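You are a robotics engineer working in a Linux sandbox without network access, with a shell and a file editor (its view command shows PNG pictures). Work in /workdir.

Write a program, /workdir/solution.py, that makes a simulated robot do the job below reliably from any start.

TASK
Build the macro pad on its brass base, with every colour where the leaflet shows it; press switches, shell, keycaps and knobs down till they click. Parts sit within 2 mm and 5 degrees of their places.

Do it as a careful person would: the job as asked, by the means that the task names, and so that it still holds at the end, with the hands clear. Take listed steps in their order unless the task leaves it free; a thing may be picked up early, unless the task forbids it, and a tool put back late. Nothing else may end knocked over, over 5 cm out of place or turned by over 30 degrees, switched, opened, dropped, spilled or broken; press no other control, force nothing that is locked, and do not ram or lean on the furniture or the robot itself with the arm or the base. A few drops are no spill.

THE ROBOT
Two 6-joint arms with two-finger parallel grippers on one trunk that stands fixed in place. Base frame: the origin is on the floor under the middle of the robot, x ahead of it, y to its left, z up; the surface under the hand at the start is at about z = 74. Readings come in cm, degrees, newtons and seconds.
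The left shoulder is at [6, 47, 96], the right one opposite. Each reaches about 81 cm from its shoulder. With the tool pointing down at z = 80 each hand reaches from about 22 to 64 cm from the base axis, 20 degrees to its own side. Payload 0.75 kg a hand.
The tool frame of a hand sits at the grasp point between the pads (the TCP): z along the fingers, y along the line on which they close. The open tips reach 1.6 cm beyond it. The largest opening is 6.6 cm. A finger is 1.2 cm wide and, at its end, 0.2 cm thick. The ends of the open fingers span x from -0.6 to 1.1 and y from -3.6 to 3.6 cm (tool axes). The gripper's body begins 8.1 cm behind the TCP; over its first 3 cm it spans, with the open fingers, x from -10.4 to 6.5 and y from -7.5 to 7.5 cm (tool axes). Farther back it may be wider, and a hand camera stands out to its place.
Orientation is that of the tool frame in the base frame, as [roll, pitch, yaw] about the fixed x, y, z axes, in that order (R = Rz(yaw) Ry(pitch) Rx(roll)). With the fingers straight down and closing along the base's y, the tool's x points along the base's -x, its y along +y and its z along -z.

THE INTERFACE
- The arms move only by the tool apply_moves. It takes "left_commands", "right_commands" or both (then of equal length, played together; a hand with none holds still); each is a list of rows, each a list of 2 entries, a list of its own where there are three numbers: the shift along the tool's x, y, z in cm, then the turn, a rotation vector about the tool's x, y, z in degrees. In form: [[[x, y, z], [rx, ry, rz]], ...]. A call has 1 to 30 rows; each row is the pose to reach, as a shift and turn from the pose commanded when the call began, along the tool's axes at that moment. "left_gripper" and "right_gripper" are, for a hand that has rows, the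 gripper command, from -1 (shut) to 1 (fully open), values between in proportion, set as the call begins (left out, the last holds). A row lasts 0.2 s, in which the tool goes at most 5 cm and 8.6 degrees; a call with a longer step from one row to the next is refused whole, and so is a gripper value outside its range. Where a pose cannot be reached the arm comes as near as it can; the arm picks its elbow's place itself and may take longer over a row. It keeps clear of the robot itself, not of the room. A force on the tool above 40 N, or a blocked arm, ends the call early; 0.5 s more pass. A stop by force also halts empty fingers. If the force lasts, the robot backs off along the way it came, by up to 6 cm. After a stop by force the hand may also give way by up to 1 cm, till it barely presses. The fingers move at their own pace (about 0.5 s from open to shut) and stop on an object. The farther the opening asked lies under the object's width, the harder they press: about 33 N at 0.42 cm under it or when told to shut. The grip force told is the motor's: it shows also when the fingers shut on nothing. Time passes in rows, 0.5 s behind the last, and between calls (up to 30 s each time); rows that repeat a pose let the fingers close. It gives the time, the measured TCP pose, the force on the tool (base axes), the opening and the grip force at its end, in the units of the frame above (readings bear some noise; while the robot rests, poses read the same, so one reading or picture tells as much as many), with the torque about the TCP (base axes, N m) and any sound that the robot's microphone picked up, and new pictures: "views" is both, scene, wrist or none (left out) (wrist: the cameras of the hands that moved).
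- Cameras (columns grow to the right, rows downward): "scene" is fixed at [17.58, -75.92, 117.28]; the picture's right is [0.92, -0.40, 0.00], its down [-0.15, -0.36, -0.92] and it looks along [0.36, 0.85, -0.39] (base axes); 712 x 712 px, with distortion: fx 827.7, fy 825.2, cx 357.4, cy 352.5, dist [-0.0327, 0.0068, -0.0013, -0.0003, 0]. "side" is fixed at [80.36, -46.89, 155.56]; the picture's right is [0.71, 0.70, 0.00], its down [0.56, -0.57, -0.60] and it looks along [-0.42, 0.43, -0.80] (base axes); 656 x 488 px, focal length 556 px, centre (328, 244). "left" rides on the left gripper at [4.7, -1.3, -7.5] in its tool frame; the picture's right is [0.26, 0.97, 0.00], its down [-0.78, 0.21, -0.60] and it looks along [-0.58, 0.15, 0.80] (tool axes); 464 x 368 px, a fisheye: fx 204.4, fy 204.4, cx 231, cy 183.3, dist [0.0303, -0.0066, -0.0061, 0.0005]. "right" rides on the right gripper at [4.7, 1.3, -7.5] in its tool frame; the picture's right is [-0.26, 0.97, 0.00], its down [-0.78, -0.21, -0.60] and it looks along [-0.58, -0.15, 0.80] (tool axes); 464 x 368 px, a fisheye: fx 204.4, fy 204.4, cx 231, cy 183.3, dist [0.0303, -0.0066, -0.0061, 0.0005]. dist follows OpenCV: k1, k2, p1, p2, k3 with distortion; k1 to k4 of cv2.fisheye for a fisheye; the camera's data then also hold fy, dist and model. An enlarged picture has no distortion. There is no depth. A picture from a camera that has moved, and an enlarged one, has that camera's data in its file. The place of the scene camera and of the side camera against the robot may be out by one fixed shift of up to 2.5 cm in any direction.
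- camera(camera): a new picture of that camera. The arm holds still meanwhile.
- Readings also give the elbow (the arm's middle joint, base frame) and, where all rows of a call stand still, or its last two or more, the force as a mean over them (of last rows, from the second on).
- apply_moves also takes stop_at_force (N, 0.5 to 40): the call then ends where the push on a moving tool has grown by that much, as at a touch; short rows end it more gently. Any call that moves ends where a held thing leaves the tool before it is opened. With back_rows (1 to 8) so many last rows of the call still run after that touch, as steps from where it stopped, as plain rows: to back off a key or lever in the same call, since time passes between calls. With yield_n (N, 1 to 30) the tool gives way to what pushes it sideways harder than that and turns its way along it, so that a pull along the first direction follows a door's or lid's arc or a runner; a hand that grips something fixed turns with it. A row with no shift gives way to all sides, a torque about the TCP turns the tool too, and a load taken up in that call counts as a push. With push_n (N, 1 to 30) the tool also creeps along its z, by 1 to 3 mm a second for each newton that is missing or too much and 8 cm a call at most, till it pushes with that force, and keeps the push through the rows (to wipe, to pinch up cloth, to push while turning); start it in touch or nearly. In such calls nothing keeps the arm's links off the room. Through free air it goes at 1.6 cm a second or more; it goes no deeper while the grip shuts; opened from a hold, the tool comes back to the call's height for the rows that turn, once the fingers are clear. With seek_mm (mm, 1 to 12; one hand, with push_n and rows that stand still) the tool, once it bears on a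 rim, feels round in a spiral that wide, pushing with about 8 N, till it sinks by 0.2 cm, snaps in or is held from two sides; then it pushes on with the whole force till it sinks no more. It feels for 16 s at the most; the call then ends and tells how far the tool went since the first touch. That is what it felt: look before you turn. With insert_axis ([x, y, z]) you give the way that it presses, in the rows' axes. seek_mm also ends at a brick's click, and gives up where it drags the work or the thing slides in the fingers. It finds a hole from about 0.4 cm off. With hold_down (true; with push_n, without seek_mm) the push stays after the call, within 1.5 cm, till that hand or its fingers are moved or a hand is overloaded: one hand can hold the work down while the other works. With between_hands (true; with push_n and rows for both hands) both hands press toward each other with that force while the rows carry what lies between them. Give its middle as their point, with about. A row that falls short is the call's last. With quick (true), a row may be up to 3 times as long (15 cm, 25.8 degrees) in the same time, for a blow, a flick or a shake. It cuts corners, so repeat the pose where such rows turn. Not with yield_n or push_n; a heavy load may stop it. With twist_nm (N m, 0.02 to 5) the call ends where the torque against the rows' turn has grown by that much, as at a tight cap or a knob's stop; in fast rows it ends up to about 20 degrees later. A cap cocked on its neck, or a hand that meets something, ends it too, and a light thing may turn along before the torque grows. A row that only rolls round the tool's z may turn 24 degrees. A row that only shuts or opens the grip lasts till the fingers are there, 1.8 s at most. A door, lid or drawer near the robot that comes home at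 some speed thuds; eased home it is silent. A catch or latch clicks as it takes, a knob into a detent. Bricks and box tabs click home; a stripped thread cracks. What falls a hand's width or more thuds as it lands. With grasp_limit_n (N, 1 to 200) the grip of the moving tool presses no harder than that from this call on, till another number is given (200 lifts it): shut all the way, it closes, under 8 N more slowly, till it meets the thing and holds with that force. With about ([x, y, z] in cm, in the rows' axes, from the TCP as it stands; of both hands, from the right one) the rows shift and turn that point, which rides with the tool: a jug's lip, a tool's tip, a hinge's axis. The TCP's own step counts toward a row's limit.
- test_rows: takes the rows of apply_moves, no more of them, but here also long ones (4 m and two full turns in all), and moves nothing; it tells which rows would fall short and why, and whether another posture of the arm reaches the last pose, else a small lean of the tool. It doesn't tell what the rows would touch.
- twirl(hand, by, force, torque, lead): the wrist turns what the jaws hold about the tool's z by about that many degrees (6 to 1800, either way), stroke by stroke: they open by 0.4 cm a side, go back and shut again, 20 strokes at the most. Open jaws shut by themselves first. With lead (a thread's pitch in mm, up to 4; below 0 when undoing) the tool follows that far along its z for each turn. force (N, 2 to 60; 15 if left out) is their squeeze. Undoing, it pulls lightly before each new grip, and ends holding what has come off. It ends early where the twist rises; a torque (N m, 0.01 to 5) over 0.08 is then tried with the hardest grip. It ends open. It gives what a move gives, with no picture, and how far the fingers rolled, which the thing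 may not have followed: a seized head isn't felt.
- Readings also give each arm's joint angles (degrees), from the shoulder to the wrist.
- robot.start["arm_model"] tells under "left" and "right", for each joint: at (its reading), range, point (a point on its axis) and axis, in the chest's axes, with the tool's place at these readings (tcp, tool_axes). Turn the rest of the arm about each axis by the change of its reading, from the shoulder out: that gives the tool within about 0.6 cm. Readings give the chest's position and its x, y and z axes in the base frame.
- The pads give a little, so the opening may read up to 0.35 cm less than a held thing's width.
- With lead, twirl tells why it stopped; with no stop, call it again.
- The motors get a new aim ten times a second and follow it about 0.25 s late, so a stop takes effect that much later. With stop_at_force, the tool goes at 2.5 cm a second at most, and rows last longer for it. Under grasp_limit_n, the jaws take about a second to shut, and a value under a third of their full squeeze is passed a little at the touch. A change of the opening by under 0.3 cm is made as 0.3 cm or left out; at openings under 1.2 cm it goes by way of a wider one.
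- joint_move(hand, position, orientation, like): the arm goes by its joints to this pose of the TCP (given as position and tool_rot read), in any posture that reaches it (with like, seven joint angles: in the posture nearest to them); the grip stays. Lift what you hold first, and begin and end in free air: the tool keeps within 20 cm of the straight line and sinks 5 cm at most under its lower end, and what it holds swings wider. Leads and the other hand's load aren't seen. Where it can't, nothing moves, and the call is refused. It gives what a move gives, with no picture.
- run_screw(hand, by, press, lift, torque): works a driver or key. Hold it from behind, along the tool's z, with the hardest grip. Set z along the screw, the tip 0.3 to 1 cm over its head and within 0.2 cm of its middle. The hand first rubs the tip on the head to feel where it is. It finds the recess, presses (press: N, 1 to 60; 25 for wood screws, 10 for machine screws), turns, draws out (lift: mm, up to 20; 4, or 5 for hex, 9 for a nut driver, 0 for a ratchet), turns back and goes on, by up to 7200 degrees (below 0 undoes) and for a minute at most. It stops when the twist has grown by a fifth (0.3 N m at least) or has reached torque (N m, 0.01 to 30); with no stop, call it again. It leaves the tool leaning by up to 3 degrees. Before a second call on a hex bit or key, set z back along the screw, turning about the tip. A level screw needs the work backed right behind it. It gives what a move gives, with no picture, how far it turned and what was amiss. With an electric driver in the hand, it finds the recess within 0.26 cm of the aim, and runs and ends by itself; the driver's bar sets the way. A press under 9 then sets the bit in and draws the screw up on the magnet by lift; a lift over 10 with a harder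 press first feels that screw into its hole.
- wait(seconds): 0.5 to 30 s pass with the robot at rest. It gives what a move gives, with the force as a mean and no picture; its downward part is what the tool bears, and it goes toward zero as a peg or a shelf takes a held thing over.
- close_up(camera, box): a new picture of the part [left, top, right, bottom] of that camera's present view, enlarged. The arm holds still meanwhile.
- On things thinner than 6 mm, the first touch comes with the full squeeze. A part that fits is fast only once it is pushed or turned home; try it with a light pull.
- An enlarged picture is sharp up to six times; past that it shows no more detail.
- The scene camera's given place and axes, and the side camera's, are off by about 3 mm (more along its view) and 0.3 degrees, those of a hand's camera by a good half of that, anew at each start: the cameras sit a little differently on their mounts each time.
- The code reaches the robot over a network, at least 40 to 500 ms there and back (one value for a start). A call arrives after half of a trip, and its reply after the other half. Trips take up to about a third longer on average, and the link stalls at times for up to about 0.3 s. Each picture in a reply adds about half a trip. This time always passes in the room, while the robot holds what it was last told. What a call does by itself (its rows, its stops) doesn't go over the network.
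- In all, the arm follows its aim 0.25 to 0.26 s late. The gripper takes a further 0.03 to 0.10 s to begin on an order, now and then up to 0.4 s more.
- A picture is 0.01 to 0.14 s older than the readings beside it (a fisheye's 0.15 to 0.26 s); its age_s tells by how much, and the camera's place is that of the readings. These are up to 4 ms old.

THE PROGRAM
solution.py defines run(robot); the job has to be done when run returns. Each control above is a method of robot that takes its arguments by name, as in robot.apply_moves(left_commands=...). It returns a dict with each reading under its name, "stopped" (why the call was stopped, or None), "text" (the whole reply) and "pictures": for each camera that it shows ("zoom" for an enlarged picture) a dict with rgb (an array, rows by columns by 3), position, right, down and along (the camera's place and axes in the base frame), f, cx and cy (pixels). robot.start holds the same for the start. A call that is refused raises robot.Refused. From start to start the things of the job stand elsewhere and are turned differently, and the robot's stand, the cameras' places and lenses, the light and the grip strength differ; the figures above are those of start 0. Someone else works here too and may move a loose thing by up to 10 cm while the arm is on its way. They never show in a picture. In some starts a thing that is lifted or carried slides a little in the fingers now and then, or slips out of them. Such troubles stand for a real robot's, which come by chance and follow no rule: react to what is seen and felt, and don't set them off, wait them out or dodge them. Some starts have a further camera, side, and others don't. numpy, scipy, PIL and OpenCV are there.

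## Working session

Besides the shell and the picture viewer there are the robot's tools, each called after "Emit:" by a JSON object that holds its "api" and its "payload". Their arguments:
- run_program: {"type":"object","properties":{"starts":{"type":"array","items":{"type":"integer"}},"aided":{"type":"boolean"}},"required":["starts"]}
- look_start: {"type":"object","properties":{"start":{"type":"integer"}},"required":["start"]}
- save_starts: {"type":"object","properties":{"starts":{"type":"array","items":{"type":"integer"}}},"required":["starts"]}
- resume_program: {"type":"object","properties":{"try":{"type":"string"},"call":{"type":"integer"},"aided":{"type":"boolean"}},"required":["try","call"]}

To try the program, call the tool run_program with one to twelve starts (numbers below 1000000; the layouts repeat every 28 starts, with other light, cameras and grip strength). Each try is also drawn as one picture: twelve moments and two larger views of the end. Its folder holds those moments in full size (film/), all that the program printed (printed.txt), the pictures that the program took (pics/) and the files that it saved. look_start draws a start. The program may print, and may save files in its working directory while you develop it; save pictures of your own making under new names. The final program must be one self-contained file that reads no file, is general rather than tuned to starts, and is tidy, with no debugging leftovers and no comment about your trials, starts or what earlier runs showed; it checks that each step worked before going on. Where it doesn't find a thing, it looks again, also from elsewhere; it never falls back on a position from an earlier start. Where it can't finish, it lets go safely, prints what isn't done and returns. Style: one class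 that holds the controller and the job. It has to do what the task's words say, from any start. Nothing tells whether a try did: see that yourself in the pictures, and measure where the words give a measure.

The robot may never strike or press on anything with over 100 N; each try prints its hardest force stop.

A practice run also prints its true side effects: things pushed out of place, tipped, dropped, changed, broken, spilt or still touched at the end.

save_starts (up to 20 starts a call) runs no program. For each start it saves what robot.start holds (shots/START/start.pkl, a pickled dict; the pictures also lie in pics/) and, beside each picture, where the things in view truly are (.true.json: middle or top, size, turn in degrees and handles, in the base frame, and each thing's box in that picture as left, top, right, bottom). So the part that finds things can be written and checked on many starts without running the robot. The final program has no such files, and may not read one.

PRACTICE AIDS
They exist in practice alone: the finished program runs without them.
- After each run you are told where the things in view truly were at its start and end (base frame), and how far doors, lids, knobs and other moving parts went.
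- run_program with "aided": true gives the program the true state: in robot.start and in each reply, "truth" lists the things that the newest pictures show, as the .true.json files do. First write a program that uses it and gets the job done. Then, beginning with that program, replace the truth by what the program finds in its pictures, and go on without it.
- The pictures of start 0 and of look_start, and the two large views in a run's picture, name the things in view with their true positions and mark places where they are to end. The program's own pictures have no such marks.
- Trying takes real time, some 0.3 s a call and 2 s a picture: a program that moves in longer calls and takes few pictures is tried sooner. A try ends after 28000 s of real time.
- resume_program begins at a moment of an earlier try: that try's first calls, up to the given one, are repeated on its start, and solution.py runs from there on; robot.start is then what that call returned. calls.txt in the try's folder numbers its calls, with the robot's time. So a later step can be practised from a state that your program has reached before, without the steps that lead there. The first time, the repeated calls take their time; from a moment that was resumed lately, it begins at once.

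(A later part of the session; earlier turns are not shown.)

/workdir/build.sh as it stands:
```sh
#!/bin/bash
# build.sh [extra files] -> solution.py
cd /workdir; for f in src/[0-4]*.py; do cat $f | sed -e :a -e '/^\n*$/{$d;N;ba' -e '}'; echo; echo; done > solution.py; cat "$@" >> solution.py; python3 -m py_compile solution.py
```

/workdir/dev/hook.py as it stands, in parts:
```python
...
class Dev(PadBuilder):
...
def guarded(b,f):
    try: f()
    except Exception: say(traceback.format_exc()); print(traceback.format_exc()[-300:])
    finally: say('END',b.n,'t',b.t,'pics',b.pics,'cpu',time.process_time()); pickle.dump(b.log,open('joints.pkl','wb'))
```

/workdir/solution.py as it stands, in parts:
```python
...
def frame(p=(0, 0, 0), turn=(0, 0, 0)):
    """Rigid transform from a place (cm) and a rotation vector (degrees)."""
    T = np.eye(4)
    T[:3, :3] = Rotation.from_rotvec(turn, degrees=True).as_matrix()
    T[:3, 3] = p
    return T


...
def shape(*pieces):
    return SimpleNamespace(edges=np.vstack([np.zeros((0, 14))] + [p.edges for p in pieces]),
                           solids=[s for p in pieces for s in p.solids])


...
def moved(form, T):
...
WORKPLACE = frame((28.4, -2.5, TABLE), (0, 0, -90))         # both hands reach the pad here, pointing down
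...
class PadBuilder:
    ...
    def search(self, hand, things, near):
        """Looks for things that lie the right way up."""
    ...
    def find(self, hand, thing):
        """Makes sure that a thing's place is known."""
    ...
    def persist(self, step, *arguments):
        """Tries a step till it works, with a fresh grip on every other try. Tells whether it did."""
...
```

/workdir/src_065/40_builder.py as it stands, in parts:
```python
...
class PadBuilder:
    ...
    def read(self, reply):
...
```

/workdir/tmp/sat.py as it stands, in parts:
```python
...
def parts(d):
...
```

```bash
cd /workdir && for s in 313 314 315 316 317 318 319 320; do echo "== $s"; tail -9 runs/064_start$s/printed.txt | cut -c1-150; done; tail -90 runs/064_start314/log.txt | cut -c1-190 | head -70
```

```text
== 313
Try 1: the yellow keycap isn't where it was.
Try 2: the yellow keycap isn't where it was.
Try 3: the yellow keycap is nowhere to be seen.
Try 4: the fingers don't get round the yellow keycap.
Try 5: the fingers don't get round the yellow keycap.
The macro pad is built.
== 314
Try 2: the grip on the grey keycap missed.
Try 3: the grey keycap isn't where it was.
Try 4: the grey keycap isn't where it was.
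Try 5: the grip on the grey keycap missed.
Try 6: the grey keycap is nowhere to be seen.
Try 7: the grey keycap isn't where it was.
Try 8: the grey keycap isn't where it was.
Try 1: the fingers don't get round the black key tray.
Not done: fitting the grey keycap, fitting the gold knob, fitting the silver knob.
== 315
Try 1: the brass base is nowhere to be seen.
Try 2: the brass base is nowhere to be seen.
Try 3: the brass base is nowhere to be seen.
Try 4: the brass base is nowhere to be seen.
Try 5: the brass base isn't where it was.
Try 6: the brass base is nowhere to be seen.
Try 7: the brass base is nowhere to be seen.
Try 8: the brass base isn't where it was.
Not done: fitting the purple switch, fitting the pink switch, fitting the white switch, fitting the cream shell, fitting the red keycap, fitting the y
== 316
Try 1: the grey keycap isn't where it was.
Try 2: the grey keycap isn't where it was.
Try 3: the grey keycap isn't where it was.
Try 4: the grey keycap is nowhere to be seen.
Try 5: the grey keycap isn't where it was.
Try 6: the grey keycap isn't where it was.
Try 7: the grey keycap is nowhere to be seen.
Try 8: the right hand fell short.
Not done: fitting the grey keycap, fitting the gold knob, fitting the silver knob.
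== 317
Try 1: the pink switch is out of reach.
Try 2: the pink switch is out of reach.
Try 3: the pink switch is out of reach.
Try 4: the pink switch is out of reach.
Try 5: the pink switch is out of reach.
Try 6: the pink switch is out of reach.
Try 7: the pink switch is out of reach.
Try 8: the pink switch is out of reach.
Not done: fitting the pink switch, fitting the white switch, fitting the cream shell, fitting the red keycap, fitting the yellow keycap, fitting the g
== 318
Try 1: the grip on the orange switch missed.
Try 1: the grip on the pink switch missed.
The macro pad is built.
== 319
Try 1: the brass base isn't where it was.
Try 2: the brass base is nowhere to be seen.
Try 3: the brass base is nowhere to be seen.
Try 4: the brass base is nowhere to be seen.
Try 5: the brass base is nowhere to be seen.
Try 6: the fingers don't get round the brass base.
Try 7: the brass base isn't where it was.
Try 8: the fingers don't get round the brass base.
Not done: fitting the pink switch, fitting the white switch, fitting the cream shell, fitting the red keycap, fitting the yellow keycap, fitting the g
== 320
Try 1: the pink switch doesn't sit in the fingers as it should.
Try 2: the pink switch doesn't sit in the fingers as it should.
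Try 3: the pink switch doesn't sit in the fingers as it should.
Try 1: the yellow keycap isn't where it was.
The macro pad is built.
        [2500] v677 measure black key tray [ 46.59 -27.05  74.     4.51   3.02 -87.  ] d [-0.02 -0.03  0.6   4.36 -0.62  0.32] 0.75 e210 0.2s 
            err [-2.32  1.36  0.    1.95] tilt 0.0/0 hand [-2.32 -0.1   0.78  3.57 -1.54  0.52]
        [2505] lower 4 (np.float64(1.25), 0.2) [-0.05  0.01  1.23 -0.35  0.25  0.07] [-0.7 -0.3  0.3] 2.5
        [2509] lower 4 (0, 0.08) [ 0.18  0.12  0.42 -0.14  0.15  0.17] [-5.1 -1.6 14.9] 2.45
        [2509] TROUBLE in seize: the fingers don't get round the black key tray 
[2509] > recover
== put_back black key tray: call 2512 t 10812
[2512] > put_back black key tray
  [2512] > look_out right [ 46.68 -27.04  74.  ]
  [2516] v678 confirm black key tray [ 47.3  -25.95  74.73   4.26   0.24 -86.62] d [0.26 0.04 0.73 4.26 0.23 0.3 ] 0.87 e256 0.1s 
      err [-2.1   1.54  0.    2.44] tilt 0.0/0 hand [-2.35 -0.04  0.53  1.68 -0.74  0.58]
  [2516] > haul black key tray
    [2516] > look_out right [ 47.3  -26.76  74.  ]
    [2519] v679 confirm silver knob [ 41.89 -23.85  75.3    1.67  -0.68 -86.56] d [-0.21 -0.34  0.9   1.67 -0.68 -0.01] 0.64 e47 0.1s 
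        err [-2.57  0.82  0.79  2.45] tilt 1.2/0 hand [-2.35 -0.02  0.46  1.18 -0.38  0.59]
    [2520] v680 confirm gold knob [ 42.1  -30.99  74.93   0.06  -1.36 -86.55] d [-0.06  0.03  0.53  0.06 -1.36  0.  ] 0.69 e47 0.1s 
        err [-2.3   0.82  0.5   3.46] tilt 1.1/0 hand [-2.34 -0.01  0.42  1.32 -0.14  0.6 ]
    [2520] > drag right black key tray
      [2520] > seize right black key tray hold [ 0.   -8.6   0.75  0.    0.    0.  ] cost -0.30
        [2523] v681 measure black key tray [ 46.91 -27.34  74.24   1.48  -0.84 -87.41] d [-0.22 -0.37  0.24  1.48 -0.83 -0.88] 0.79 e155 0.1s 
        [2523] v682 measure black key tray [ 46.91 -27.49  74.34   1.56   0.   -87.31] d [-0.01 -0.14  0.1   0.07  0.84  0.13] 0.81 e158 0.1s 
            err [-2.49  1.05  0.    2.44] tilt 0.0/0 hand [-2.33  0.    0.37  1.07  0.42  1.12]
        [2527] lower 3 (np.float64(1.25), 0.2) [ 0.05  0.03  1.31  0.18 -0.23 -0.11] [-1.5 -0.1  1. ] 2.52
        [2532] lower 5 (0, 0.08) [ 0.06 -0.03  0.07  0.06  0.06 -0.21] [-3.1 -3.   5.5] 2.52
   MOVED 2533 silver pad knob [44.4, -24.8, 75.1] -89.0 -> [43.8, -24.8, 75.1] -90.0 tilt 0 [74.4, 75.9]
          grip 0.24 [ 0.8 -0.7 10.4]
   MOVED 2534 gold pad knob [44.0, -31.7, 75.1] -90.0 -> [53.3, -25.3, 75.1] -91.0 tilt 0 [74.4, 75.9]
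   MOVED 2534 silver pad knob [43.8, -24.8, 75.1] -90.0 -> [53.3, -18.4, 75.1] -91.0 tilt 0 [74.4, 75.9]
      [2535] > let_go right
      [2541] v683 measure black key tray [ 56.47 -21.04  74.21   1.71   0.13 -87.47] d [-0.03 -0.19  0.21  1.71  0.12  0.29] 0.84 e209 0.1s 
      [2541] v684 measure black key tray [ 56.47 -21.05  74.21   1.92   0.06 -87.44] d [-0.   -0.02 -0.01  0.2  -0.07  0.03] 0.84 e211 0.2s 
          err [-2.51  1.    0.    3.42] tilt 0.0/0 hand [-2.32  0.19  0.31  0.7   0.68  1.09]
    [2541] > look_out right [ 56.49 -20.9   74.  ]
    [2544] v685 confirm silver knob [ 50.59 -17.69  74.92   0.79   0.18 -87.58] d [-0.17 -0.3   0.52  0.79  0.18  0.  ] 0.65 e46 0.1s 
        err [-2.87  0.5   0.42  3.43] tilt 0.5/0 hand [-2.33  0.22  0.26  0.37  0.72  1.1 ]
    [2545] v686 confirm gold knob [ 50.98 -24.74  74.88  -0.14  -2.32 -87.57] d [-0.07  0.05  0.48 -0.14 -2.32  0.01] 0.75 e50 0.0s 
        err [-2.61  0.49  0.48  3.43] tilt 1.7/0 hand [-2.3   0.22  0.22  0.65  1.18  1.1 ]
== put_back brass base: call 2545 t 10870
[2545] > put_back brass base
  [2545] > drag left brass base
    [2545] > seize left brass base hold [ -2.    0.    0.5  -0.  -26.  180. ] cost -0.07
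      [2549] v687 measure brass base [ 28.8   -2.45  74.17  -0.18  -1.71 -89.56] d [ 0.24  0.07  0.18 -0.16 -1.73  0.09] 0.66 e675 0.4s 
      [2549] v688 measure brass base [ 28.81  -2.45  74.17  -0.19  -1.99 -89.56] d [ 0.01 -0.   -0.   -0.01 -0.28  0.  ] 0.66 e684 2.4s 
          err [ 0.26 -0.27 -0.    0.4 ] tilt 0.0/0 hand [ 0.33 -0.06 -0.21 -1.22  1.35  1.01]
      [2554] lower 5 (np.float64(4.034999999999999), 0.2) [ 0.02 -0.07  4.02  1.7   0.85 -0.33] [-1.7  1.   1.5] 6.38
      [2556] v689 measure brass base [ 28.63  -2.48  73.99  -0.06  -0.33 -89.6 ] d [ 0.07 -0.01 -0.01 -0.03 -0.35 -0.  ] 0.65 e662 0.2s 
          err [ 0.26 -0.27 -0.    0.43] tilt 0.0/0 hand [ 0.31 -0.05 -0.2  -1.48  1.5   1.03]
      [2561] lower 5 (0, 0.08) [-0.02  0.03 -0.13  0.43  0.26 -0.07] [-0.7  1.6  1.1] 6.38
        grip 5.18 [-1.7  4.   4.3]
   MOVED 2563 green pad board [28.3, -2.2, 76.7] -90.0 -> [30.8, 4.6, 76.7] -90.0 tilt 0 [75.5, 77.9]
   MOVED 2563 silver pad plate [28.3, -2.2, 76.0] -90.0 -> [30.8, 4.6, 75.9] -90.0 tilt 0 [75.7, 76.2]
   MOVED 2563 cream pad shell [28.3, -2.2, 75.9] -90.0 -> [30.8, 4.6, 75.9] -90.0 tilt 0 [75.2, 76.7]
   MOVED 2563 teal pad switch [28.3, 4.2, 76.3] -90.0 -> [30.9, 11.0, 76.3] -90.0 tilt 0 [75.4, 77.2]
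   MOVED 2563 orange pad switch [28.3, 2.3, 76.3] -90.0 -> [30.8, 9.1, 76.3] -90.0 tilt 0 [75.4, 77.2]
   MOVED 2563 purple pad switch [28.3, 0.4, 76.3] -90.0 -> [30.8, 7.2, 76.3] -90.0 tilt 0 [75.4, 77.2]
   MOVED 2563 pink pad switch [28.3, -1.5, 76.3] -90.0 -> [30.8, 5.3, 76.3] -90.0 tilt 0 [75.4, 77.2]
   MOVED 2563 white pad switch [28.3, -3.4, 76.3] -90.0 -> [30.8, 3.4, 76.3] -90.0 tilt 0 [75.4, 77.2]
   MOVED 2563 red pad keycap [28.3, 4.2, 77.3] -90.0 -> [30.9, 11.0, 77.3] -91.0 tilt 0 [76.8, 77.9]
   MOVED 2563 yellow pad keycap [28.3, 2.3, 77.3] -90.0 -> [30.8, 9.1, 77.3] -90.0 tilt 0 [76.8, 77.9]
   MOVED 2563 green pad keycap [28.3, 0.4, 77.3] -90.0 -> [30.8, 7.2, 77.3] -91.0 tilt 0 [76.8, 77.9]
   MOVED 2563 blue pad keycap [28.3, -1.5, 77.3] -91.0 -> [30.8, 5.3, 77.3] -91.0 tilt 0 [76.8, 77.9]
   MOVED 2564 green pad board [30.8, 4.6, 76.7] -90.0 -> [52.7, 4.4, 76.7] -90.0 tilt 0 [75.5, 77.9]
   MOVED 2564 silver pad plate [30.8, 4.6, 75.9] -90.0 -> [52.7, 4.4, 75.9] -90.0 tilt 0 [75.7, 76.2]
   MOVED 2564 cream pad shell [30.8, 4.6, 75.9] -90.0 -> [52.7, 4.4, 75.9] -90.0 tilt 0 [75.2, 76.7]
   MOVED 2564 teal pad switch [30.9, 11.0, 76.3] -90.0 -> [52.7, 10.8, 76.3] -90.0 tilt 0 [75.4, 77.2]
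   MOVED 2564 orange pad switch [30.8, 9.1, 76.3] -90.0 -> [52.7, 8.9, 76.3] -90.0 tilt 0 [75.4, 77.2]
   MOVED 2564 purple pad switch [30.8, 7.2, 76.3] -90.0 -> [52.7, 7.0, 76.3] -90.0 tilt 0 [75.4, 77.2]
   MOVED 2564 pink pad switch [30.8, 5.3, 76.3] -90.0 -> [52.7, 5.1, 76.3] -90.0 tilt 0 [75.4, 77.2]
   MOVED 2564 white pad switch [30.8, 3.4, 76.3] -90.0 -> [52.7, 3.2, 76.3] -90.0 tilt 0 [75.4, 77.2]
   MOVED 2564 red pad keycap [30.9, 11.0, 77.3] -91.0 -> [52.7, 10.8, 77.3] -91.0 tilt 0 [76.7, 77.9]
```

```bash
cd /workdir && grep -n "TROUBLE in seize.*isn't where" runs/06[0-4]_start*/log.txt runs/05[1-7]_start*/log.txt | awk -F: '{print $1}' | sort | uniq -c; sed -n 158,183p solution.py; sed -n 412,443p solution.py; sed -n 868,1010p solution.py
```

```text
      3 runs/051_start265/log.txt
      1 runs/051_start273/log.txt
      1 runs/051_start274/log.txt
      1 runs/053_start283/log.txt
      7 runs/057_start287/log.txt
      1 runs/060_start301/log.txt
      2 runs/060_start304/log.txt
      3 runs/063_start308/log.txt
      1 runs/063_start312/log.txt
      2 runs/064_start313/log.txt
      5 runs/064_start314/log.txt
      2 runs/064_start315/log.txt
      5 runs/064_start316/log.txt
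      1 runs/064_start317/log.txt
      2 runs/064_start319/log.txt
      1 runs/064_start320/log.txt
        for s in form.solids])


def hidden(form, eye, points):
    """Which points the solids of a shape hide from an eye, all in the shape's frame."""
    out = np.zeros(len(points), bool)
    rays = points - eye
    length = np.linalg.norm(rays, axis=1)
    rays = rays / length[:, None]
    for s in form.solids:
        reach = s.middle - eye
        near = np.flatnonzero(~out & (reach @ reach - (rays @ reach) ** 2 < s.radius ** 2))
        if len(near):
            slope = rays[near] @ s.planes[:, :3].T
            cross = -(s.planes[:, :3] @ eye + s.planes[:, 3] + 0.006) / np.where(np.abs(slope) < 1e-9, 1e-9, slope)
            enter = np.where(slope < 0, cross, 0).max(1)
            leave = np.minimum(np.where(slope >= 0, cross, np.inf).min(1), length[near])
            out[near[enter < leave]] = True
    return out


def clearance(form, points):
    """About how far the nearest of the points lies outside the solids of a shape."""
    return min((points @ s.planes[:, :3].T + s.planes[:, 3]).max(1).min() for s in form.solids)




def seen_edges(view, form, pose, others, gap=4.0):
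    """Edge points of a shape that a view should show, about `gap` pixels apart.

    Gives their rows in form.edges, pixels, picture normals, how they move along
    these normals as the shape shifts and turns (cm, degrees), and their weights.
    """
    to_camera = inv(view.T) @ pose
    eye = inv(to_camera)[:3, 3]
    e = form.edges
    look = unit(eye - e[:, :3])
    a, b = (look * e[:, 6:9]).sum(1), (look * e[:, 9:12]).sum(1)
    rows = np.flatnonzero((a * b < 0) | ((e[:, 12] > 0) & (np.minimum(a, b) > 0.05)))
    rows = rows[in_picture(view, project(view, apply(to_camera, e[rows, :3])))]
    places = e[rows, :3]
    pixels = project(view, apply(to_camera, places))
    shift = np.stack([project(view, apply(to_camera, places + 0.01 * d)) - pixels for d in np.eye(3)], -1) / 0.01
    along = np.einsum("nij,nj->ni", shift, e[rows, 3:6])
    length = np.linalg.norm(along, axis=1) * e[rows, 13]
    keep = np.diff(np.floor(np.cumsum(np.r_[0, length]) / gap)) > 0
    keep[keep] = ~hidden(form, eye, places[keep])
    for other, other_pose in others:
        T = inv(other_pose) @ pose
        keep[keep] = ~hidden(other, apply(T, eye), apply(T, places[keep]))
    normal = unit(along[keep])[:, ::-1] * [1, -1]
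    move = np.einsum("ni,nij->nj", normal, shift[keep])
    move = np.hstack([move, np.radians(np.cross(places[keep], move))])
    return SimpleNamespace(rows=rows[keep], pixels=pixels[keep], normal=normal, move=move,
                           weight=np.clip(length[keep] / gap, 1, 2))


    def where(self, hand):
        return self.corrected(hand, hand.tool)

    def posture(self, hand, goal):
        """Joint angles that put the tool truly at a pose, or None if it is out of reach."""
        goal = self.corrected(hand, goal, -1)
        waist = yaw_of(self.bearing(hand, goal[:3, 3]))
        spin = wrap(waist + 180 - yaw_of(goal))
        joints = backward(hand.chain, goal, np.array([-hand.side * waist, 30, 80, 0, 70, -hand.side * spin]))
        low, high = hand.chain.limits.T
        return joints if joints is not None and (low + 2 < joints).all() and (joints < high - 2).all() else None

    def reaches(self, hand, goal):
        """Whether a hand can work at a pose, with room left for corrections."""
        if apart(apply(goal, (0, 0, -WRIST)), hand.chain.points[SHOULDER]) > REACH:
            return False
        joints = self.posture(hand, goal)
        return joints is not None and abs(joints[SPIN]) < 165 and joints[BEND] > 15 and self.keeps_clear(hand, goal)

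    def keeps_clear(self, hand, goal):
        """Whether the arm stays off the robot's own body at a pose, and a little nearer."""
        if min(goal[0, 3], apply(goal, (0, 0, -WRIST))[0]) > 26 + hand.berth:
            return True
        nearer = -hand.berth * unit(np.array([*goal[:2, 3], 0]))
        rows = rows_for(hand.command, [shifted(self.corrected(hand, goal, -1), nearer)])
        return "no clear posture" not in self.call("test_rows", **{hand.name + "_commands": rows})["text"]

    # ------------------------------------------------------------ moving

    def send(self, hand, aims, opening=None, rest=2, **options):
        """Leads the commanded pose through a list of joint angles, and lets the arm come to rest."""
        path, last = [], hand.command
        for aim in aims:
            T = forward(hand.chain, np.clip(aim, *(hand.chain.limits + (0.3, -0.3)).T))[0]
            n = steps_for(last, T, 4.8, 8.3)
            path += [between(last, T, i / n) for i in range(1, n)] + [T]
            last = T
        path += [last] * rest
        if opening is not None:
            options[hand.name + "_gripper"] = float(np.clip(2 * opening / OPEN - 1, -1, 1))
        while path:
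            options[hand.name + "_commands"] = rows_for(hand.command, path[:30])
            reply = self.call("apply_moves", **options)
            hand.command, path = path[:30][-1], path[30:]
            if reply["stopped"] or "out of reach" in reply["text"]:
                hand.command, hand.adrift = hand.tool, True
                hand.berth += 0.7 * (not reply["stopped"])
                raise Trouble(reply["stopped"] or f"the {hand.name} hand fell short")

    def slack(self, hand):
        """How far each joint's command leads it, from the middle of its friction band."""
        aim = backward(hand.chain, hand.command, hand.joints)
        return np.zeros(6) if aim is None else aim - hand.joints - LAG

    def follow(self, hand, path, **options):
        """Runs through joint angles, commanding each joint ahead by its friction and its sag."""
        def sag(joints):
            return SAG * (apart(forward(hand.chain, joints)[0][:3, 3], hand.chain.points[SHOULDER]) - 33)

        way, aims = (self.slack(hand) + sag(hand.joints)) / BAND, []
        for last, joints in zip([hand.joints] + path, path):
            way = np.clip(way + (joints - last) / 0.05, -1, 1)
            aims.append(joints + LAG + way * BAND - sag(joints))
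        self.send(hand, aims, **options)

    def line(self, hand, goal, step=2.0, **options):
        """Moves the tool straight to a pose, `step` cm at a time."""
        start, goal = hand.tool, self.corrected(hand, goal, -1)
        n, path = steps_for(start, goal, step, 3 * step), [hand.joints]
        for i in range(n):
            path.append(backward(hand.chain, between(start, goal, (i + 1) / n), path[-1]))
            if path[-1] is None:
                raise Trouble("a place is out of reach")
        self.follow(hand, path[1:], **options)

    def lowest(self, hand, tool):
        """The least height at which the tool may pass a place. A part is carried low, so that it can't fall far."""
        if not hand.held:
            return TRAVEL
        points = apply(tool, np.vstack([apply(hand.grip, hand.held.form.edges[::7, :3]), BODY, TIP]))
        tops = [covers(thing, points, 2.5) * (thing.pose[2, 3] + thing.top)
                for thing in (self.pad, *self.trays, *self.lying()) if thing.pose is not None]
        return tool[2, 3] + 1.2 + (np.max(tops, 0).clip(TABLE + 1.2) - points[:, 2]).max()

    def swing(self, hand, goal, **options):
        """Moves the tool to a pose by its joints, starting and ending gently and not dipping on the way."""
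        end = self.posture(hand, goal)
        if end is None:
            raise Trouble("a place is out of reach")
        n = int(np.ceil(np.max(np.abs(end - hand.joints) / (2.5, 2.5, 4, 5, 5, 5)))) + 1
        shares = (1 - np.cos(np.pi * np.arange(n + 1) / n)) / 2
        path = [hand.joints + share * (end - hand.joints) for share in shares]
        poses = np.array([forward(hand.chain, joints)[0] for joints in path])
        places = poses[:, :3, 3]
        if hand.held:
            least = [places[0, 2], *(self.lowest(hand, T) - hand.error[2] for T in poses[1:-1]), places[-1, 2]]
            places[1:-1, 2] = (least - 0.5 * np.linalg.norm(places[1:-1, None, :2] - places[:, :2], axis=2)).max(1)
        else:
            places[:, 2] = np.maximum(places[:, 2], np.interp(shares, (0, 1), places[[0, -1], 2]))
        exact = [backward(hand.chain, T, joints) for T, joints in zip(poses, path)]
        self.follow(hand, [rough if joints is None else joints for joints, rough in zip(exact, path)][1:], **options)

    def rise(self, hand, by, step=0.7):
        """Goes straight up, or up and toward the shoulder where the arm is too stretched for that."""
        goal = shifted(self.where(hand), (0, 0, by))
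        if self.posture(hand, goal) is None:
            goal = shifted(goal, apply(self.bearing(hand, goal[:3, 3]), (-0.4 * by, 0, 0)))
        self.line(hand, goal, step)

    def lift(self, hand):
        """Rises clear of everything round the tool."""
        for more in (0, 0.5, 1):
            short = self.lowest(hand, self.where(hand)) - self.where(hand)[2, 3]
            if short > 0.45:
                self.rise(hand, short + more, 1.5)

    def travel(self, hand, goal, **options):
        """Goes to a pose over the top of everything."""
        self.lift(hand)
        extra = max(self.lowest(hand, goal) - goal[2, 3], 0)
        self.swing(hand, shifted(goal, (0, 0, extra)), **options)
        if extra > 0.6:
            self.line(hand, goal, 1.5)

    def jump(self, hand, goal):
        """Goes to a pose in free air by the robot's own joint move, which also sets the commanded pose anew."""
        joints = self.posture(hand, goal)
        joints = hand.joints if joints is None else joints
        goal = forward(hand.chain, joints + LAG)[0]
        angles = Rotation.from_matrix(goal[:3, :3]).as_euler("xyz", degrees=True)
        self.call("joint_move", hand=hand.name, position=goal[:3, 3].tolist(), orientation=angles.tolist(),
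                  like=np.insert(joints, 2, 0).tolist())
        hand.command, hand.adrift = goal, False

    @staticmethod
    def parking(hand):
        return grasp((31, 33 * hand.side, TABLE + 17), 90 * hand.side)

    def park(self, hand):
        if np.linalg.norm(gap(hand.tool, self.parking(hand))[:3]) > 4:
            self.travel(hand, self.parking(hand))

    def fingers(self, hand, opening, **options):
```

```bash
cd /workdir && for s in 314 313; do echo "=========== $s"; grep -n -B7 "TROUBLE in seize.*isn't where" runs/064_start$s/log.txt | cut -c1-185 | head -60; done
```

```text
=========== 314
951-    [1413] > seize right grey keycap hold [ -0.29   0.     0.65   0.    81.37 180.  ] cost 0.22
952-      [1417] v341 measure grey keycap [ 30.46  -1.86  79.63 107.79 -54.74 138.42] d [ 0.26 -0.1   0.35  1.49 -1.31 -1.01] 0.12 e-22 0.2s NO
953-      [1417] v342 measure grey keycap [ 30.12  -1.7   79.87 142.3  -37.32 161.07] d [ -0.34   0.16   0.23  -1.43 -21.22   2.51] 0.20 e-6 0.3s NO
954-      [1417] > retrace right grey keycap
955-        [1418] v343 retrace grey keycap [ 27.45  -3.19  79.64 108.21 -57.41 138.08] d [-0.35  0.97  0.36 -1.04 -3.91 -0.73] 0.50 e31 2.9s 
956-      [1420] v344 measure grey keycap [ 30.12  -2.07  79.51 111.39 -51.52 141.84] d [-0.02 -0.   -0.06  3.1  -0.52 -0.81] 0.24 e-1 0.1s NO
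957-      [1420] v345 measure grey keycap [ 30.    -2.35  79.32  35.04 -82.09  59.11] d [-0.12 -0.28 -0.18  2.52 16.49 -2.7 ] 0.39 e27 0.3s NO
958:      [1420] TROUBLE in seize: the grey keycap isn't where it was 
--
1113-    [1668] > seize right grey keycap hold [  -0.27    0.      0.72 -138.5     0.    180.  ] cost 0.58
1114-      [1670] v405 measure grey keycap [  31.03   -2.48   78.05 -148.59  -10.22 -174.08] d [ 0.37  0.18 -0.15 -1.54 -1.46 -0.81] 0.32 e23 0.2s NO
1115-      [1670] v406 measure grey keycap [  30.55   -2.47   77.66 -162.76   -4.58 -177.76] d [ -0.48   0.01  -0.39  -0.94 -16.19  -0.7 ] 0.37 e40 0.4s NO
1116-      [1670] > retrace right grey keycap
1117-        [1671] v407 retrace grey keycap [  31.14   -2.49   78.5  -144.27  -15.24 -170.88] d [ 2.87  2.57  0.3  -0.42  0.78 -0.48] 0.33 e17 3.0s NO
1118-      [1673] v408 measure grey keycap [  31.04   -2.69   78.08 -149.77   -7.28 -175.72] d [ 0.37 -0.03 -0.12 -2.29 -1.34 -1.01] 0.31 e18 0.3s NO
1119-      [1673] v409 measure grey keycap [  30.7    -2.46   77.68 -173.51   -1.27 -179.49] d [ -0.34   0.23  -0.4   -1.55 -33.79  -0.58] 0.43 e61 0.5s NO
1120:      [1673] TROUBLE in seize: the grey keycap isn't where it was 
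--
1148-    [1724] > seize right grey keycap hold [  -0.27    0.      0.71 -137.71    0.    180.  ] cost 0.59
1149-      [1726] v416 measure grey keycap [  31.06   -2.47   78.24 -146.68  -10.96 -173.4 ] d [ 0.43  0.19 -0.1  -1.74 -0.63 -0.99] 0.31 e20 0.2s NO
1150-      [1726] v417 measure grey keycap [  30.71   -2.46   77.92 -171.15   -2.9  -178.68] d [ -0.35   0.01  -0.32  -0.97 -33.74  -1.51] 0.43 e61 0.4s NO
1151-      [1726] > retrace right grey keycap
1152-        [1727] v418 retrace grey keycap [  31.13   -2.48   78.56 -145.37  -13.43 -171.97] d [ 2.9   2.58  0.22 -1.21 -0.34 -0.74] 0.37 e23 4.6s NO
1153-      [1729] v419 measure grey keycap [  31.07   -2.46   78.45 -145.98  -12.74 -172.29] d [ 0.44  0.19  0.12 -1.1  -1.05 -1.09] 0.32 e21 0.3s NO
1154-      [1729] v420 measure grey keycap [  31.35   -2.46   78.28  -95.37  -51.11 -126.74] d [ 0.28  0.   -0.17 -1.05 23.7   1.89] 0.43 e49 0.6s NO
1155:      [1729] TROUBLE in seize: the grey keycap isn't where it was 
--
1553-    [2350] > seize right grey keycap hold [-0.29  0.    0.53 -0.   64.31  0.  ] cost 0.79
1554-      [2353] v615 measure grey keycap [  29.74    0.43   79.28   -1.47   78.07 -177.48] d [ 0.54  0.58 -0.13  0.66 -1.22  0.32] 0.63 e27 0.1s 
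1555-      [2353] v616 measure grey keycap [  29.65    0.44   79.48   -0.56   82.2  -179.27] d [-0.09  0.02  0.2  -0.42  4.11 -0.07] 0.61 e27 0.2s 
1556-          err [  5.42   3.82   5.38 269.74] tilt 79.2/180 hand [ 1.13 -0.42  0.14  5.76  2.07 -1.14]
1557-      [2359] lower 5 (np.float64(1.5550000000000002), 0.2) [-0.01 -0.02  1.43 -0.92  0.46  0.06] [-2.7 -4.1 -0.7] 2.98
1558-      [2360] v617 measure grey keycap [  29.34   -0.1    79.54   -3.54   82.13 -174.27] d [ 0.11 -0.02  0.16  0.81  2.95  0.2 ] 0.33 e13 0.1s NO
1559-      [2360] v618 measure grey keycap [  29.41   -0.87   78.98   -9.01   81.97 -165.47] d [ 0.07 -0.77 -0.56  1.19  0.14  0.16] 0.50 e35 0.4s NO
1560:      [2360] TROUBLE in seize: the grey keycap isn't where it was 
--
1585-        [2395] v626 retrace grey keycap [ 28.58  -2.7   78.64  17.43  75.59 147.84] d [ 5.76  1.61 -0.63  0.79 -2.82 -1.62] 0.54 e42 2.5s 
1586-      [2397] v627 measure grey keycap [ 25.35  -2.42  78.63  18.24  77.43 145.27] d [-0.03 -0.01 -0.01  0.31  0.05  0.14] 0.10 e-19 0.1s NO
1587-      [2397] v628 measure grey keycap [ 25.8   -2.53  79.39  42.62  79.   115.12] d [ 0.45 -0.11  0.75  0.2   7.71  0.28] 0.51 e73 0.3s 
1588-          err [  2.     1.37   5.39 205.12] tilt 86.6/180 hand [-1.92 -0.07  0.11  7.11  3.16  0.48]
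1589-      [2403] lower 5 (np.float64(1.5550000000000002), 0.2) [-0.05 -0.09  1.37 -0.77  0.42  0.06] [-1.8 -2.   1.1] 2.98
1590-      [2404] v629 measure grey keycap [ 26.09  -2.55  79.47  40.78  79.79 117.69] d [ 0.29 -0.01  0.08  0.61  0.    0.63] 0.23 e-3 0.1s NO
1591-      [2404] v630 measure grey keycap [26.17 -2.63 79.92 91.46 58.8  57.49] d [ 0.08 -0.08  0.45 -1.75  8.77 -1.84] 0.36 e38 0.4s NO
1592:      [2404] TROUBLE in seize: the grey keycap isn't where it was 
=========== 313
701-    [1023] > seize right yellow keycap hold [  -0.29    0.      0.66 -173.17    0.    180.  ] cost 1.22
702-      [1027] v233 measure yellow keycap [  25.57   -7.29   74.42 -111.71   77.87  148.34] d [-0.13  0.03 -0.19 -0.57  0.79 -0.42] 0.04 e-66 0.2s NO
703-      [1027] v234 measure yellow keycap [  25.4    -7.31   74.43 -120.94  100.78  140.4 ] d [ -0.18  -0.02   0.   -13.71 -14.17  -1.04] 0.04 e-60 0.4s NO
704-      [1027] > retrace right yellow keycap
705-        [1028] v235 retrace yellow keycap [  24.27   -8.19   73.97 -108.65   88.86  141.46] d [ 0.97  1.54 -0.64 -2.01  1.26 -1.23] 0.32 e13 3.9s NO
706-      [1030] v236 measure yellow keycap [  25.78   -7.05   74.66 -113.23   72.01  152.19] d [ 0.07  0.28  0.05  0.06  0.22 -0.1 ] 0.03 e-68 0.2s NO
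707-      [1030] v237 measure yellow keycap [  25.8    -7.06   74.94 -124.88   90.02  145.84] d [  0.02  -0.01   0.29 -12.35 -16.15  -1.05] 0.03 e-64 0.5s NO
708:      [1030] TROUBLE in seize: the yellow keycap isn't where it was 
--
736-    [1091] > seize right yellow keycap hold [  -0.29    0.      0.66 -173.24    0.    180.  ] cost 1.21
737-      [1095] v240 measure yellow keycap [  25.59   -7.37   74.49 -113.08   74.18  150.81] d [-0.08 -0.04 -0.14 -0.16  0.21 -0.08] 0.04 e-68 0.2s NO
738-      [1095] v241 measure yellow keycap [ 25.44  -7.47  74.28 -67.8  -51.43 -65.98] d [-0.14 -0.1  -0.21 12.18 14.25 -2.17] 0.04 e-63 0.4s NO
739-      [1095] > retrace right yellow keycap
740-        [1096] v242 retrace yellow keycap [  24.22   -8.17   73.95 -109.07   87.89  142.03] d [ 0.95  1.57 -0.68 -1.73  1.27 -1.01] 0.31 e11 3.2s NO
741-      [1098] v243 measure yellow keycap [  25.87   -7.22   74.23 -112.99   73.32  151.37] d [ 0.2   0.12 -0.4   0.06  0.28 -0.17] 0.04 e-68 0.2s NO
742-      [1098] v244 measure yellow keycap [ 25.93  -7.23  74.04 -59.29 -56.34 -54.26] d [ 0.06 -0.01 -0.19 13.47 16.83 -0.73] 0.03 e-64 0.4s NO
743:      [1098] TROUBLE in seize: the yellow keycap isn't where it was 
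```

```bash
cd /workdir
cat > tmp/e18.py <<'E'
def rebuilt(robot,n):
    b=Dev(robot)
    b.persist(b.wake)
    for part in b.parts[:n]:
        b.pad.form = shape(b.pad.form, moved(part.form, part.place)); part.clicked=bool(part.button)
        if not part.small: b.pad.colour, b.pad.face = part.colour, part.seat + part.face
        b.pad.top = max(b.pad.top, part.seat + part.top); b.parts.remove(part)
    b.pad.pose=WORKPLACE
    b.find(b.right,b.pad)
    y=b.parts[0]
    b.search(b.right,[b.key_tray]+b.parts[1:],np.array([45,-28,74.]))
    b.search(b.left,[b.case_tray],np.array([45,25,74.]))
    y.pose=frame((27,2,78)); y.known=False
    return b
def run(robot):
    global TRIES
    TRIES=3
    b=rebuilt(robot,9)
    guarded(b,lambda: print('done',b.persist(b.assemble,b.parts[0])))
E
./build.sh dev/hook.py tmp/e18.py && sed -n 1660,1761p final_065.py
```

```text
        aim = AIM @ part.place if part.small else part.place
        self.park(self.other(hand))
        self.copy_error(self.at_pad, hand)
        self.travel(hand, goal(part.entry + 2.3) if part.small else goal(3.7) @ frame((0, 4.5 * hand.side, 0)))
        self.measure_grip(hand)
        self.insist(hand, self.pad)
        if apart(self.where(hand)[:3, 3], goal()[:3, 3]) > 0.8:
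            self.line(hand, goal(4.5), 0.6)
        if not part.small:
            self.align(hand, goal(), 3.0, 0.1, 0.5)
        self.lower(hand, goal(), part.entry + 0.9, 0.12)
        self.measure_grip(hand)
        self.measure(hand, self.pad, wary=False)
        self.align(hand, goal(), part.entry + 0.1, 0.04, 0.25)
        for size in (0, 1, 1.6):
            if size:
                self.stir(hand, size)
                self.measure_grip(hand)
                self.loosen(self.pad, 0.25, 1.2)
                if part.small:
                    self.measure(hand, self.pad, wary=False)
            height = self.lower(hand, goal(), 0.15 * (part.kind == "switch"), 0.2, 0.5, 0.16 if part.small else 0.4)
            aside = np.hypot(*gap(self.where(hand) @ hand.grip, self.pad.pose @ part.place)[:2])
            if height < part.free + np.clip(self.overreach(hand), 0, 0.15) and aside < 0.24:
                return
        raise Trouble(f"the {part.name} doesn't slide into its place")

    def press(self, hand, part, most):
        """Presses ever harder till the part has clicked, and so has any that popped loose."""
        for force in range(8, most + 1, 6):
            if not part.clicked or self.popped:
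                self.bear(hand, force)

    def tap(self, hand, part):
        """Presses a part that lies in its place with the shut fingertips."""
        self.mating, goal = part, self.over(part, part.button)
        if np.linalg.norm(gap(self.where(hand), shifted(goal, (0, 0, 2)))[:3]) > 1:
            self.line(hand, shifted(goal, (0, 0, 2)), 0.6)
        self.fingers(hand, 0, grasp_limit_n=200)
        self.lower(hand, goal, 0.55)
        self.lower(hand, goal, 0, 0.2)
        self.press(hand, part, 20)
        self.relax(hand)
        if part.kind == "switch":
            self.fingers(hand, 1.4)     # the stem may have wedged between the tips
        self.rise(hand, 3)

    def sits(self, hand, part):
        """Looks at the pad and at a part on it. Tells whether the part lies in its place, pressed home or not."""
        part.known = False
        self.loosen(self.pad, 0.15, 0.7)
        bare, self.pad.form = self.pad.form, shape(self.pad.form, moved(part.form, part.place))
        try:
            whole = self.measure(hand, self.pad, wary=False)
        finally:
            self.pad.form = bare
        part.known = self.measure(hand, part)
        if self.at_pad.hand is hand:
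            self.copy_error(hand, self.at_pad)
        return part.known and self.in_place(part, part.pose) and (whole or part.small)

    def in_place(self, part, pose, within=0.2):
        off = inv(self.pad.pose @ part.place) @ pose
        straight = tilt_of(off) < (7 if part.small else 2.5) and (abs(yaw_of(off)) < 5 or not part.period)
        return straight and np.hypot(*off[:2, 3]) < within and off[2, 3] < 0.45

    def lies_ready(self, hand, part):
        """Whether a part that isn't held lies in its place already."""
        self.find(hand, part)
        if apart(part.pose[:3, 3], (self.pad.pose @ part.place)[:3, 3]) > 1:
            return False
        self.travel(hand, self.over(part, (0, 0, part.top + 2)), opening=OPEN)
        return self.sits(hand, part)

    def lay(self, hand, part):
        """Takes a part and lays it in its place. It is pressed in the same go, unless the fingers are in its way."""
        if not hand.held and covers(self.pad, part.pose[:3, 3]):
            self.pick(hand, part)
        self.ready_pad(hand)
        if not hand.held:
            self.pick(hand, part)
        if part.kind == "shell" and hand.hold.width < part.half[1]:
            part.source = None
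            self.put_down(hand)
            raise Trouble("the shell had to be moved clear first")
        if self.overreach(hand) > 0.35 or tilt_of(DOWN @ hand.grip) > 25:
            self.put_down(hand)
            raise Trouble(f"the {part.name} was gripped too low or askew")
        self.mating = part
        self.insert(hand, part)
        if part.kind != "switch":
            self.press(hand, part, 20 if part.button else 8)
        if part.button and not part.clicked:
            self.measure_grip(hand)
            pose = shifted(self.where(hand) @ hand.grip, (0, 0, -np.clip(self.overreach(hand), 0, 0.15)))
            if not self.in_place(part, pose, 0.26):
                raise Trouble(f"the {part.name} doesn't go down")
        self.let_go(hand)
        if not self.sits(hand, part) and not part.clicked:
            raise Trouble(f"the {part.name} doesn't lie in its place")
```

Emit:
{"api": "resume_program", "payload": {"try": "069_start334", "call": 862, "aided": true}}

```text
start 334: the program crashed; ended at 1278 s after 0 calls; force stops 0; side effects: none; picture: runs/070_start334/film.png
truly, at the start (base frame, cm): green pad board middle [57.2, 26.2, 76.4], turned 87.0 degrees; silver pad plate middle [63.1, 21.5, 75.4], turned -90.0 degrees; cream pad shell middle [46.9, 21.5, 76.0], turned -90.0 degrees; teal pad switch middle [56.0, -37.4, 75.8], turned -92.0 degrees; orange pad switch middle [56.3, -24.8, 75.8], turned -92.0 degrees; purple pad switch middle [55.9, -41.6, 75.8], turned -92.0 degrees; pink pad switch middle [56.2, -29.0, 75.8], turned -92.0 degrees; white pad switch middle [56.1, -33.2, 75.8], turned -92.0 degrees; red pad keycap middle [51.2, -28.7, 75.0], turned -92.0 degrees; yellow pad keycap middle [50.9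, -41.9, 75.0], turned -92.0 degrees; green pad keycap middle [51.1, -33.1, 75.0], turned -92.0 degrees; blue pad keycap middle [51.4, -24.3, 75.0], turned -92.0 degrees; grey pad keycap middle [51.0, -37.5, 75.0], turned -92.0 degrees; gold pad knob middle [46.0, -36.4, 75.1], turned -92.0 degrees; silver pad knob middle [46.2, -29.4, 75.1], turned -92.0 degrees; black key parts tray middle [51.1, -33.1, 74.7], turned -92.0 degrees
truly, at the end (base frame, cm): green pad board middle [27.9, -2.3, 76.7], turned -90.0 degrees; silver pad plate middle [27.9, -2.3, 76.0], turned -90.0 degrees; cream pad shell middle [27.9, -2.3, 75.9], turned -89.0 degrees; teal pad switch middle [27.9, 4.1, 76.3], turned -90.0 degrees; orange pad switch middle [27.9, 2.2, 76.3], turned -90.0 degrees; purple pad switch middle [27.9, 0.3, 76.3], turned -90.0 degrees; pink pad switch middle [27.9, -1.6, 76.3], turned -90.0 degrees; white pad switch middle [27.9, -3.5, 76.3], turned -90.0 degrees; red pad keycap middle [27.9, 4.1, 77.3], turned -89.0 degrees; yellow pad keycap middle [23.9, 3.5, 74.6], turned 8.0 degrees; green pad keycap middle [50.7, -33.1, 75.0], turned -92.0 degrees; blue pad keycap middle [51.0, -24.3, 75.0], turned -92.0 degrees; grey pad keycap middle [50.5, -37.5, 75.0], turned -92.0 degrees; gold pad knob middle [45.5, -36.4, 75.1], turned -92.0 degrees; silver pad knob middle [45.8, -29.4, 75.1], turned -92.0 degrees; brass pad base middle [27.9, -2.3, 75.1], turned -90.0 degrees
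Traceback (most recent call last):
  File "solution.py", line 1994, in run
    b=rebuilt(robot,9)
  File "solution.py", line 1978, in rebuilt
    b=Dev(robot)
  File "solution.py", line 1903, in __init__
    super().__init__(robot); s.note(robot.start)
    ~~~~~~~~~~~~~~~~^^^^^^^
  File "solution.py", line 801, in __init__
    self.left, self.right = self.hands = [self.new_hand(name) for name in ("left", "right")]
                                          ~~~~~~~~~~~~~^^^^^^
  File "solution.py", line 817, in new_hand
    tool, eye = tool_of(start, name), view_of(start["pictures"][name])
                                              ~~~~~~~~~~~~~~~~~^^^^^^
KeyError: 'left'
```

```bash
cd /workdir && python3 - <<'E'
s=open('tmp/e18.py').read()
s=s.replace("    b=Dev(robot)\n","    robot.start['pictures']={n:robot.camera(camera=n)['pictures'][n] for n in ('left','right')}\n    b=Dev(robot)\n")
open('tmp/e18.py','w').write(s)
E
./build.sh dev/hook.py tmp/e18.py
```

```text
(no output)
```

Emit:
{"api": "resume_program", "payload": {"try": "069_start334", "call": 862, "aided": true}}

```text
start 334: the program ran to its end; ended at 1428 s after 111 calls; force stops 0; side effects: none; picture: runs/071_start334/film.png
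truly, at the start (base frame, cm): green pad board middle [57.2, 26.2, 76.4], turned 87.0 degrees; silver pad plate middle [63.1, 21.5, 75.4], turned -90.0 degrees; cream pad shell middle [46.9, 21.5, 76.0], turned -90.0 degrees; teal pad switch middle [56.0, -37.4, 75.8], turned -92.0 degrees; orange pad switch middle [56.3, -24.8, 75.8], turned -92.0 degrees; purple pad switch middle [55.9, -41.6, 75.8], turned -92.0 degrees; pink pad switch middle [56.2, -29.0, 75.8], turned -92.0 degrees; white pad switch middle [56.1, -33.2, 75.8], turned -92.0 degrees; red pad keycap middle [51.2, -28.7, 75.0], turned -92.0 degrees; yellow pad keycap middle [50.9, -41.9, 75.0], turned -92.0 degrees; green pad keycap middle [51.1, -33.1, 75.0], turned -92.0 degrees; blue pad keycap middle [51.4, -24.3, 75.0], turned -92.0 degrees; grey pad keycap middle [51.0, -37.5, 75.0], turned -92.0 degrees; gold pad knob middle [46.0, -36.4, 75.1], turned -92.0 degrees; silver pad knob middle [46.2, -29.4, 75.1], turned -92.0 degrees; black key parts tray middle [51.1, -33.1, 74.7], turned -92.0 degrees
truly, at the end (base frame, cm): green pad board middle [27.9, -2.3, 76.7], turned -90.0 degrees; silver pad plate middle [27.9, -2.3, 76.0], turned -90.0 degrees; cream pad shell middle [27.9, -2.3, 75.9], turned -89.0 degrees; teal pad switch middle [27.9, 4.1, 76.3], turned -90.0 degrees; orange pad switch middle [27.9, 2.2, 76.3], turned -90.0 degrees; purple pad switch middle [27.9, 0.3, 76.3], turned -90.0 degrees; pink pad switch middle [27.9, -1.6, 76.3], turned -90.0 degrees; white pad switch middle [27.9, -3.5, 76.3], turned -90.0 degrees; red pad keycap middle [27.9, 4.1, 77.3], turned -89.0 degrees; yellow pad keycap middle [23.9, 3.5, 74.6], turned 8.0 degrees; green pad keycap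 middle [50.7, -33.1, 75.0], turned -92.0 degrees; blue pad keycap middle [51.0, -24.3, 75.0], turned -92.0 degrees; grey pad keycap middle [50.5, -37.5, 75.0], turned -92.0 degrees; gold pad knob middle [45.5, -36.4, 75.1], turned -92.0 degrees; silver pad knob middle [45.8, -29.4, 75.1], turned -92.0 degrees; brass pad base middle [27.9, -2.3, 75.1], turned -90.0 degrees
Try 1: the yellow keycap isn't where it was.
Try 2: the yellow keycap isn't where it was.
Try 3: the yellow keycap isn't where it was.
done False
```

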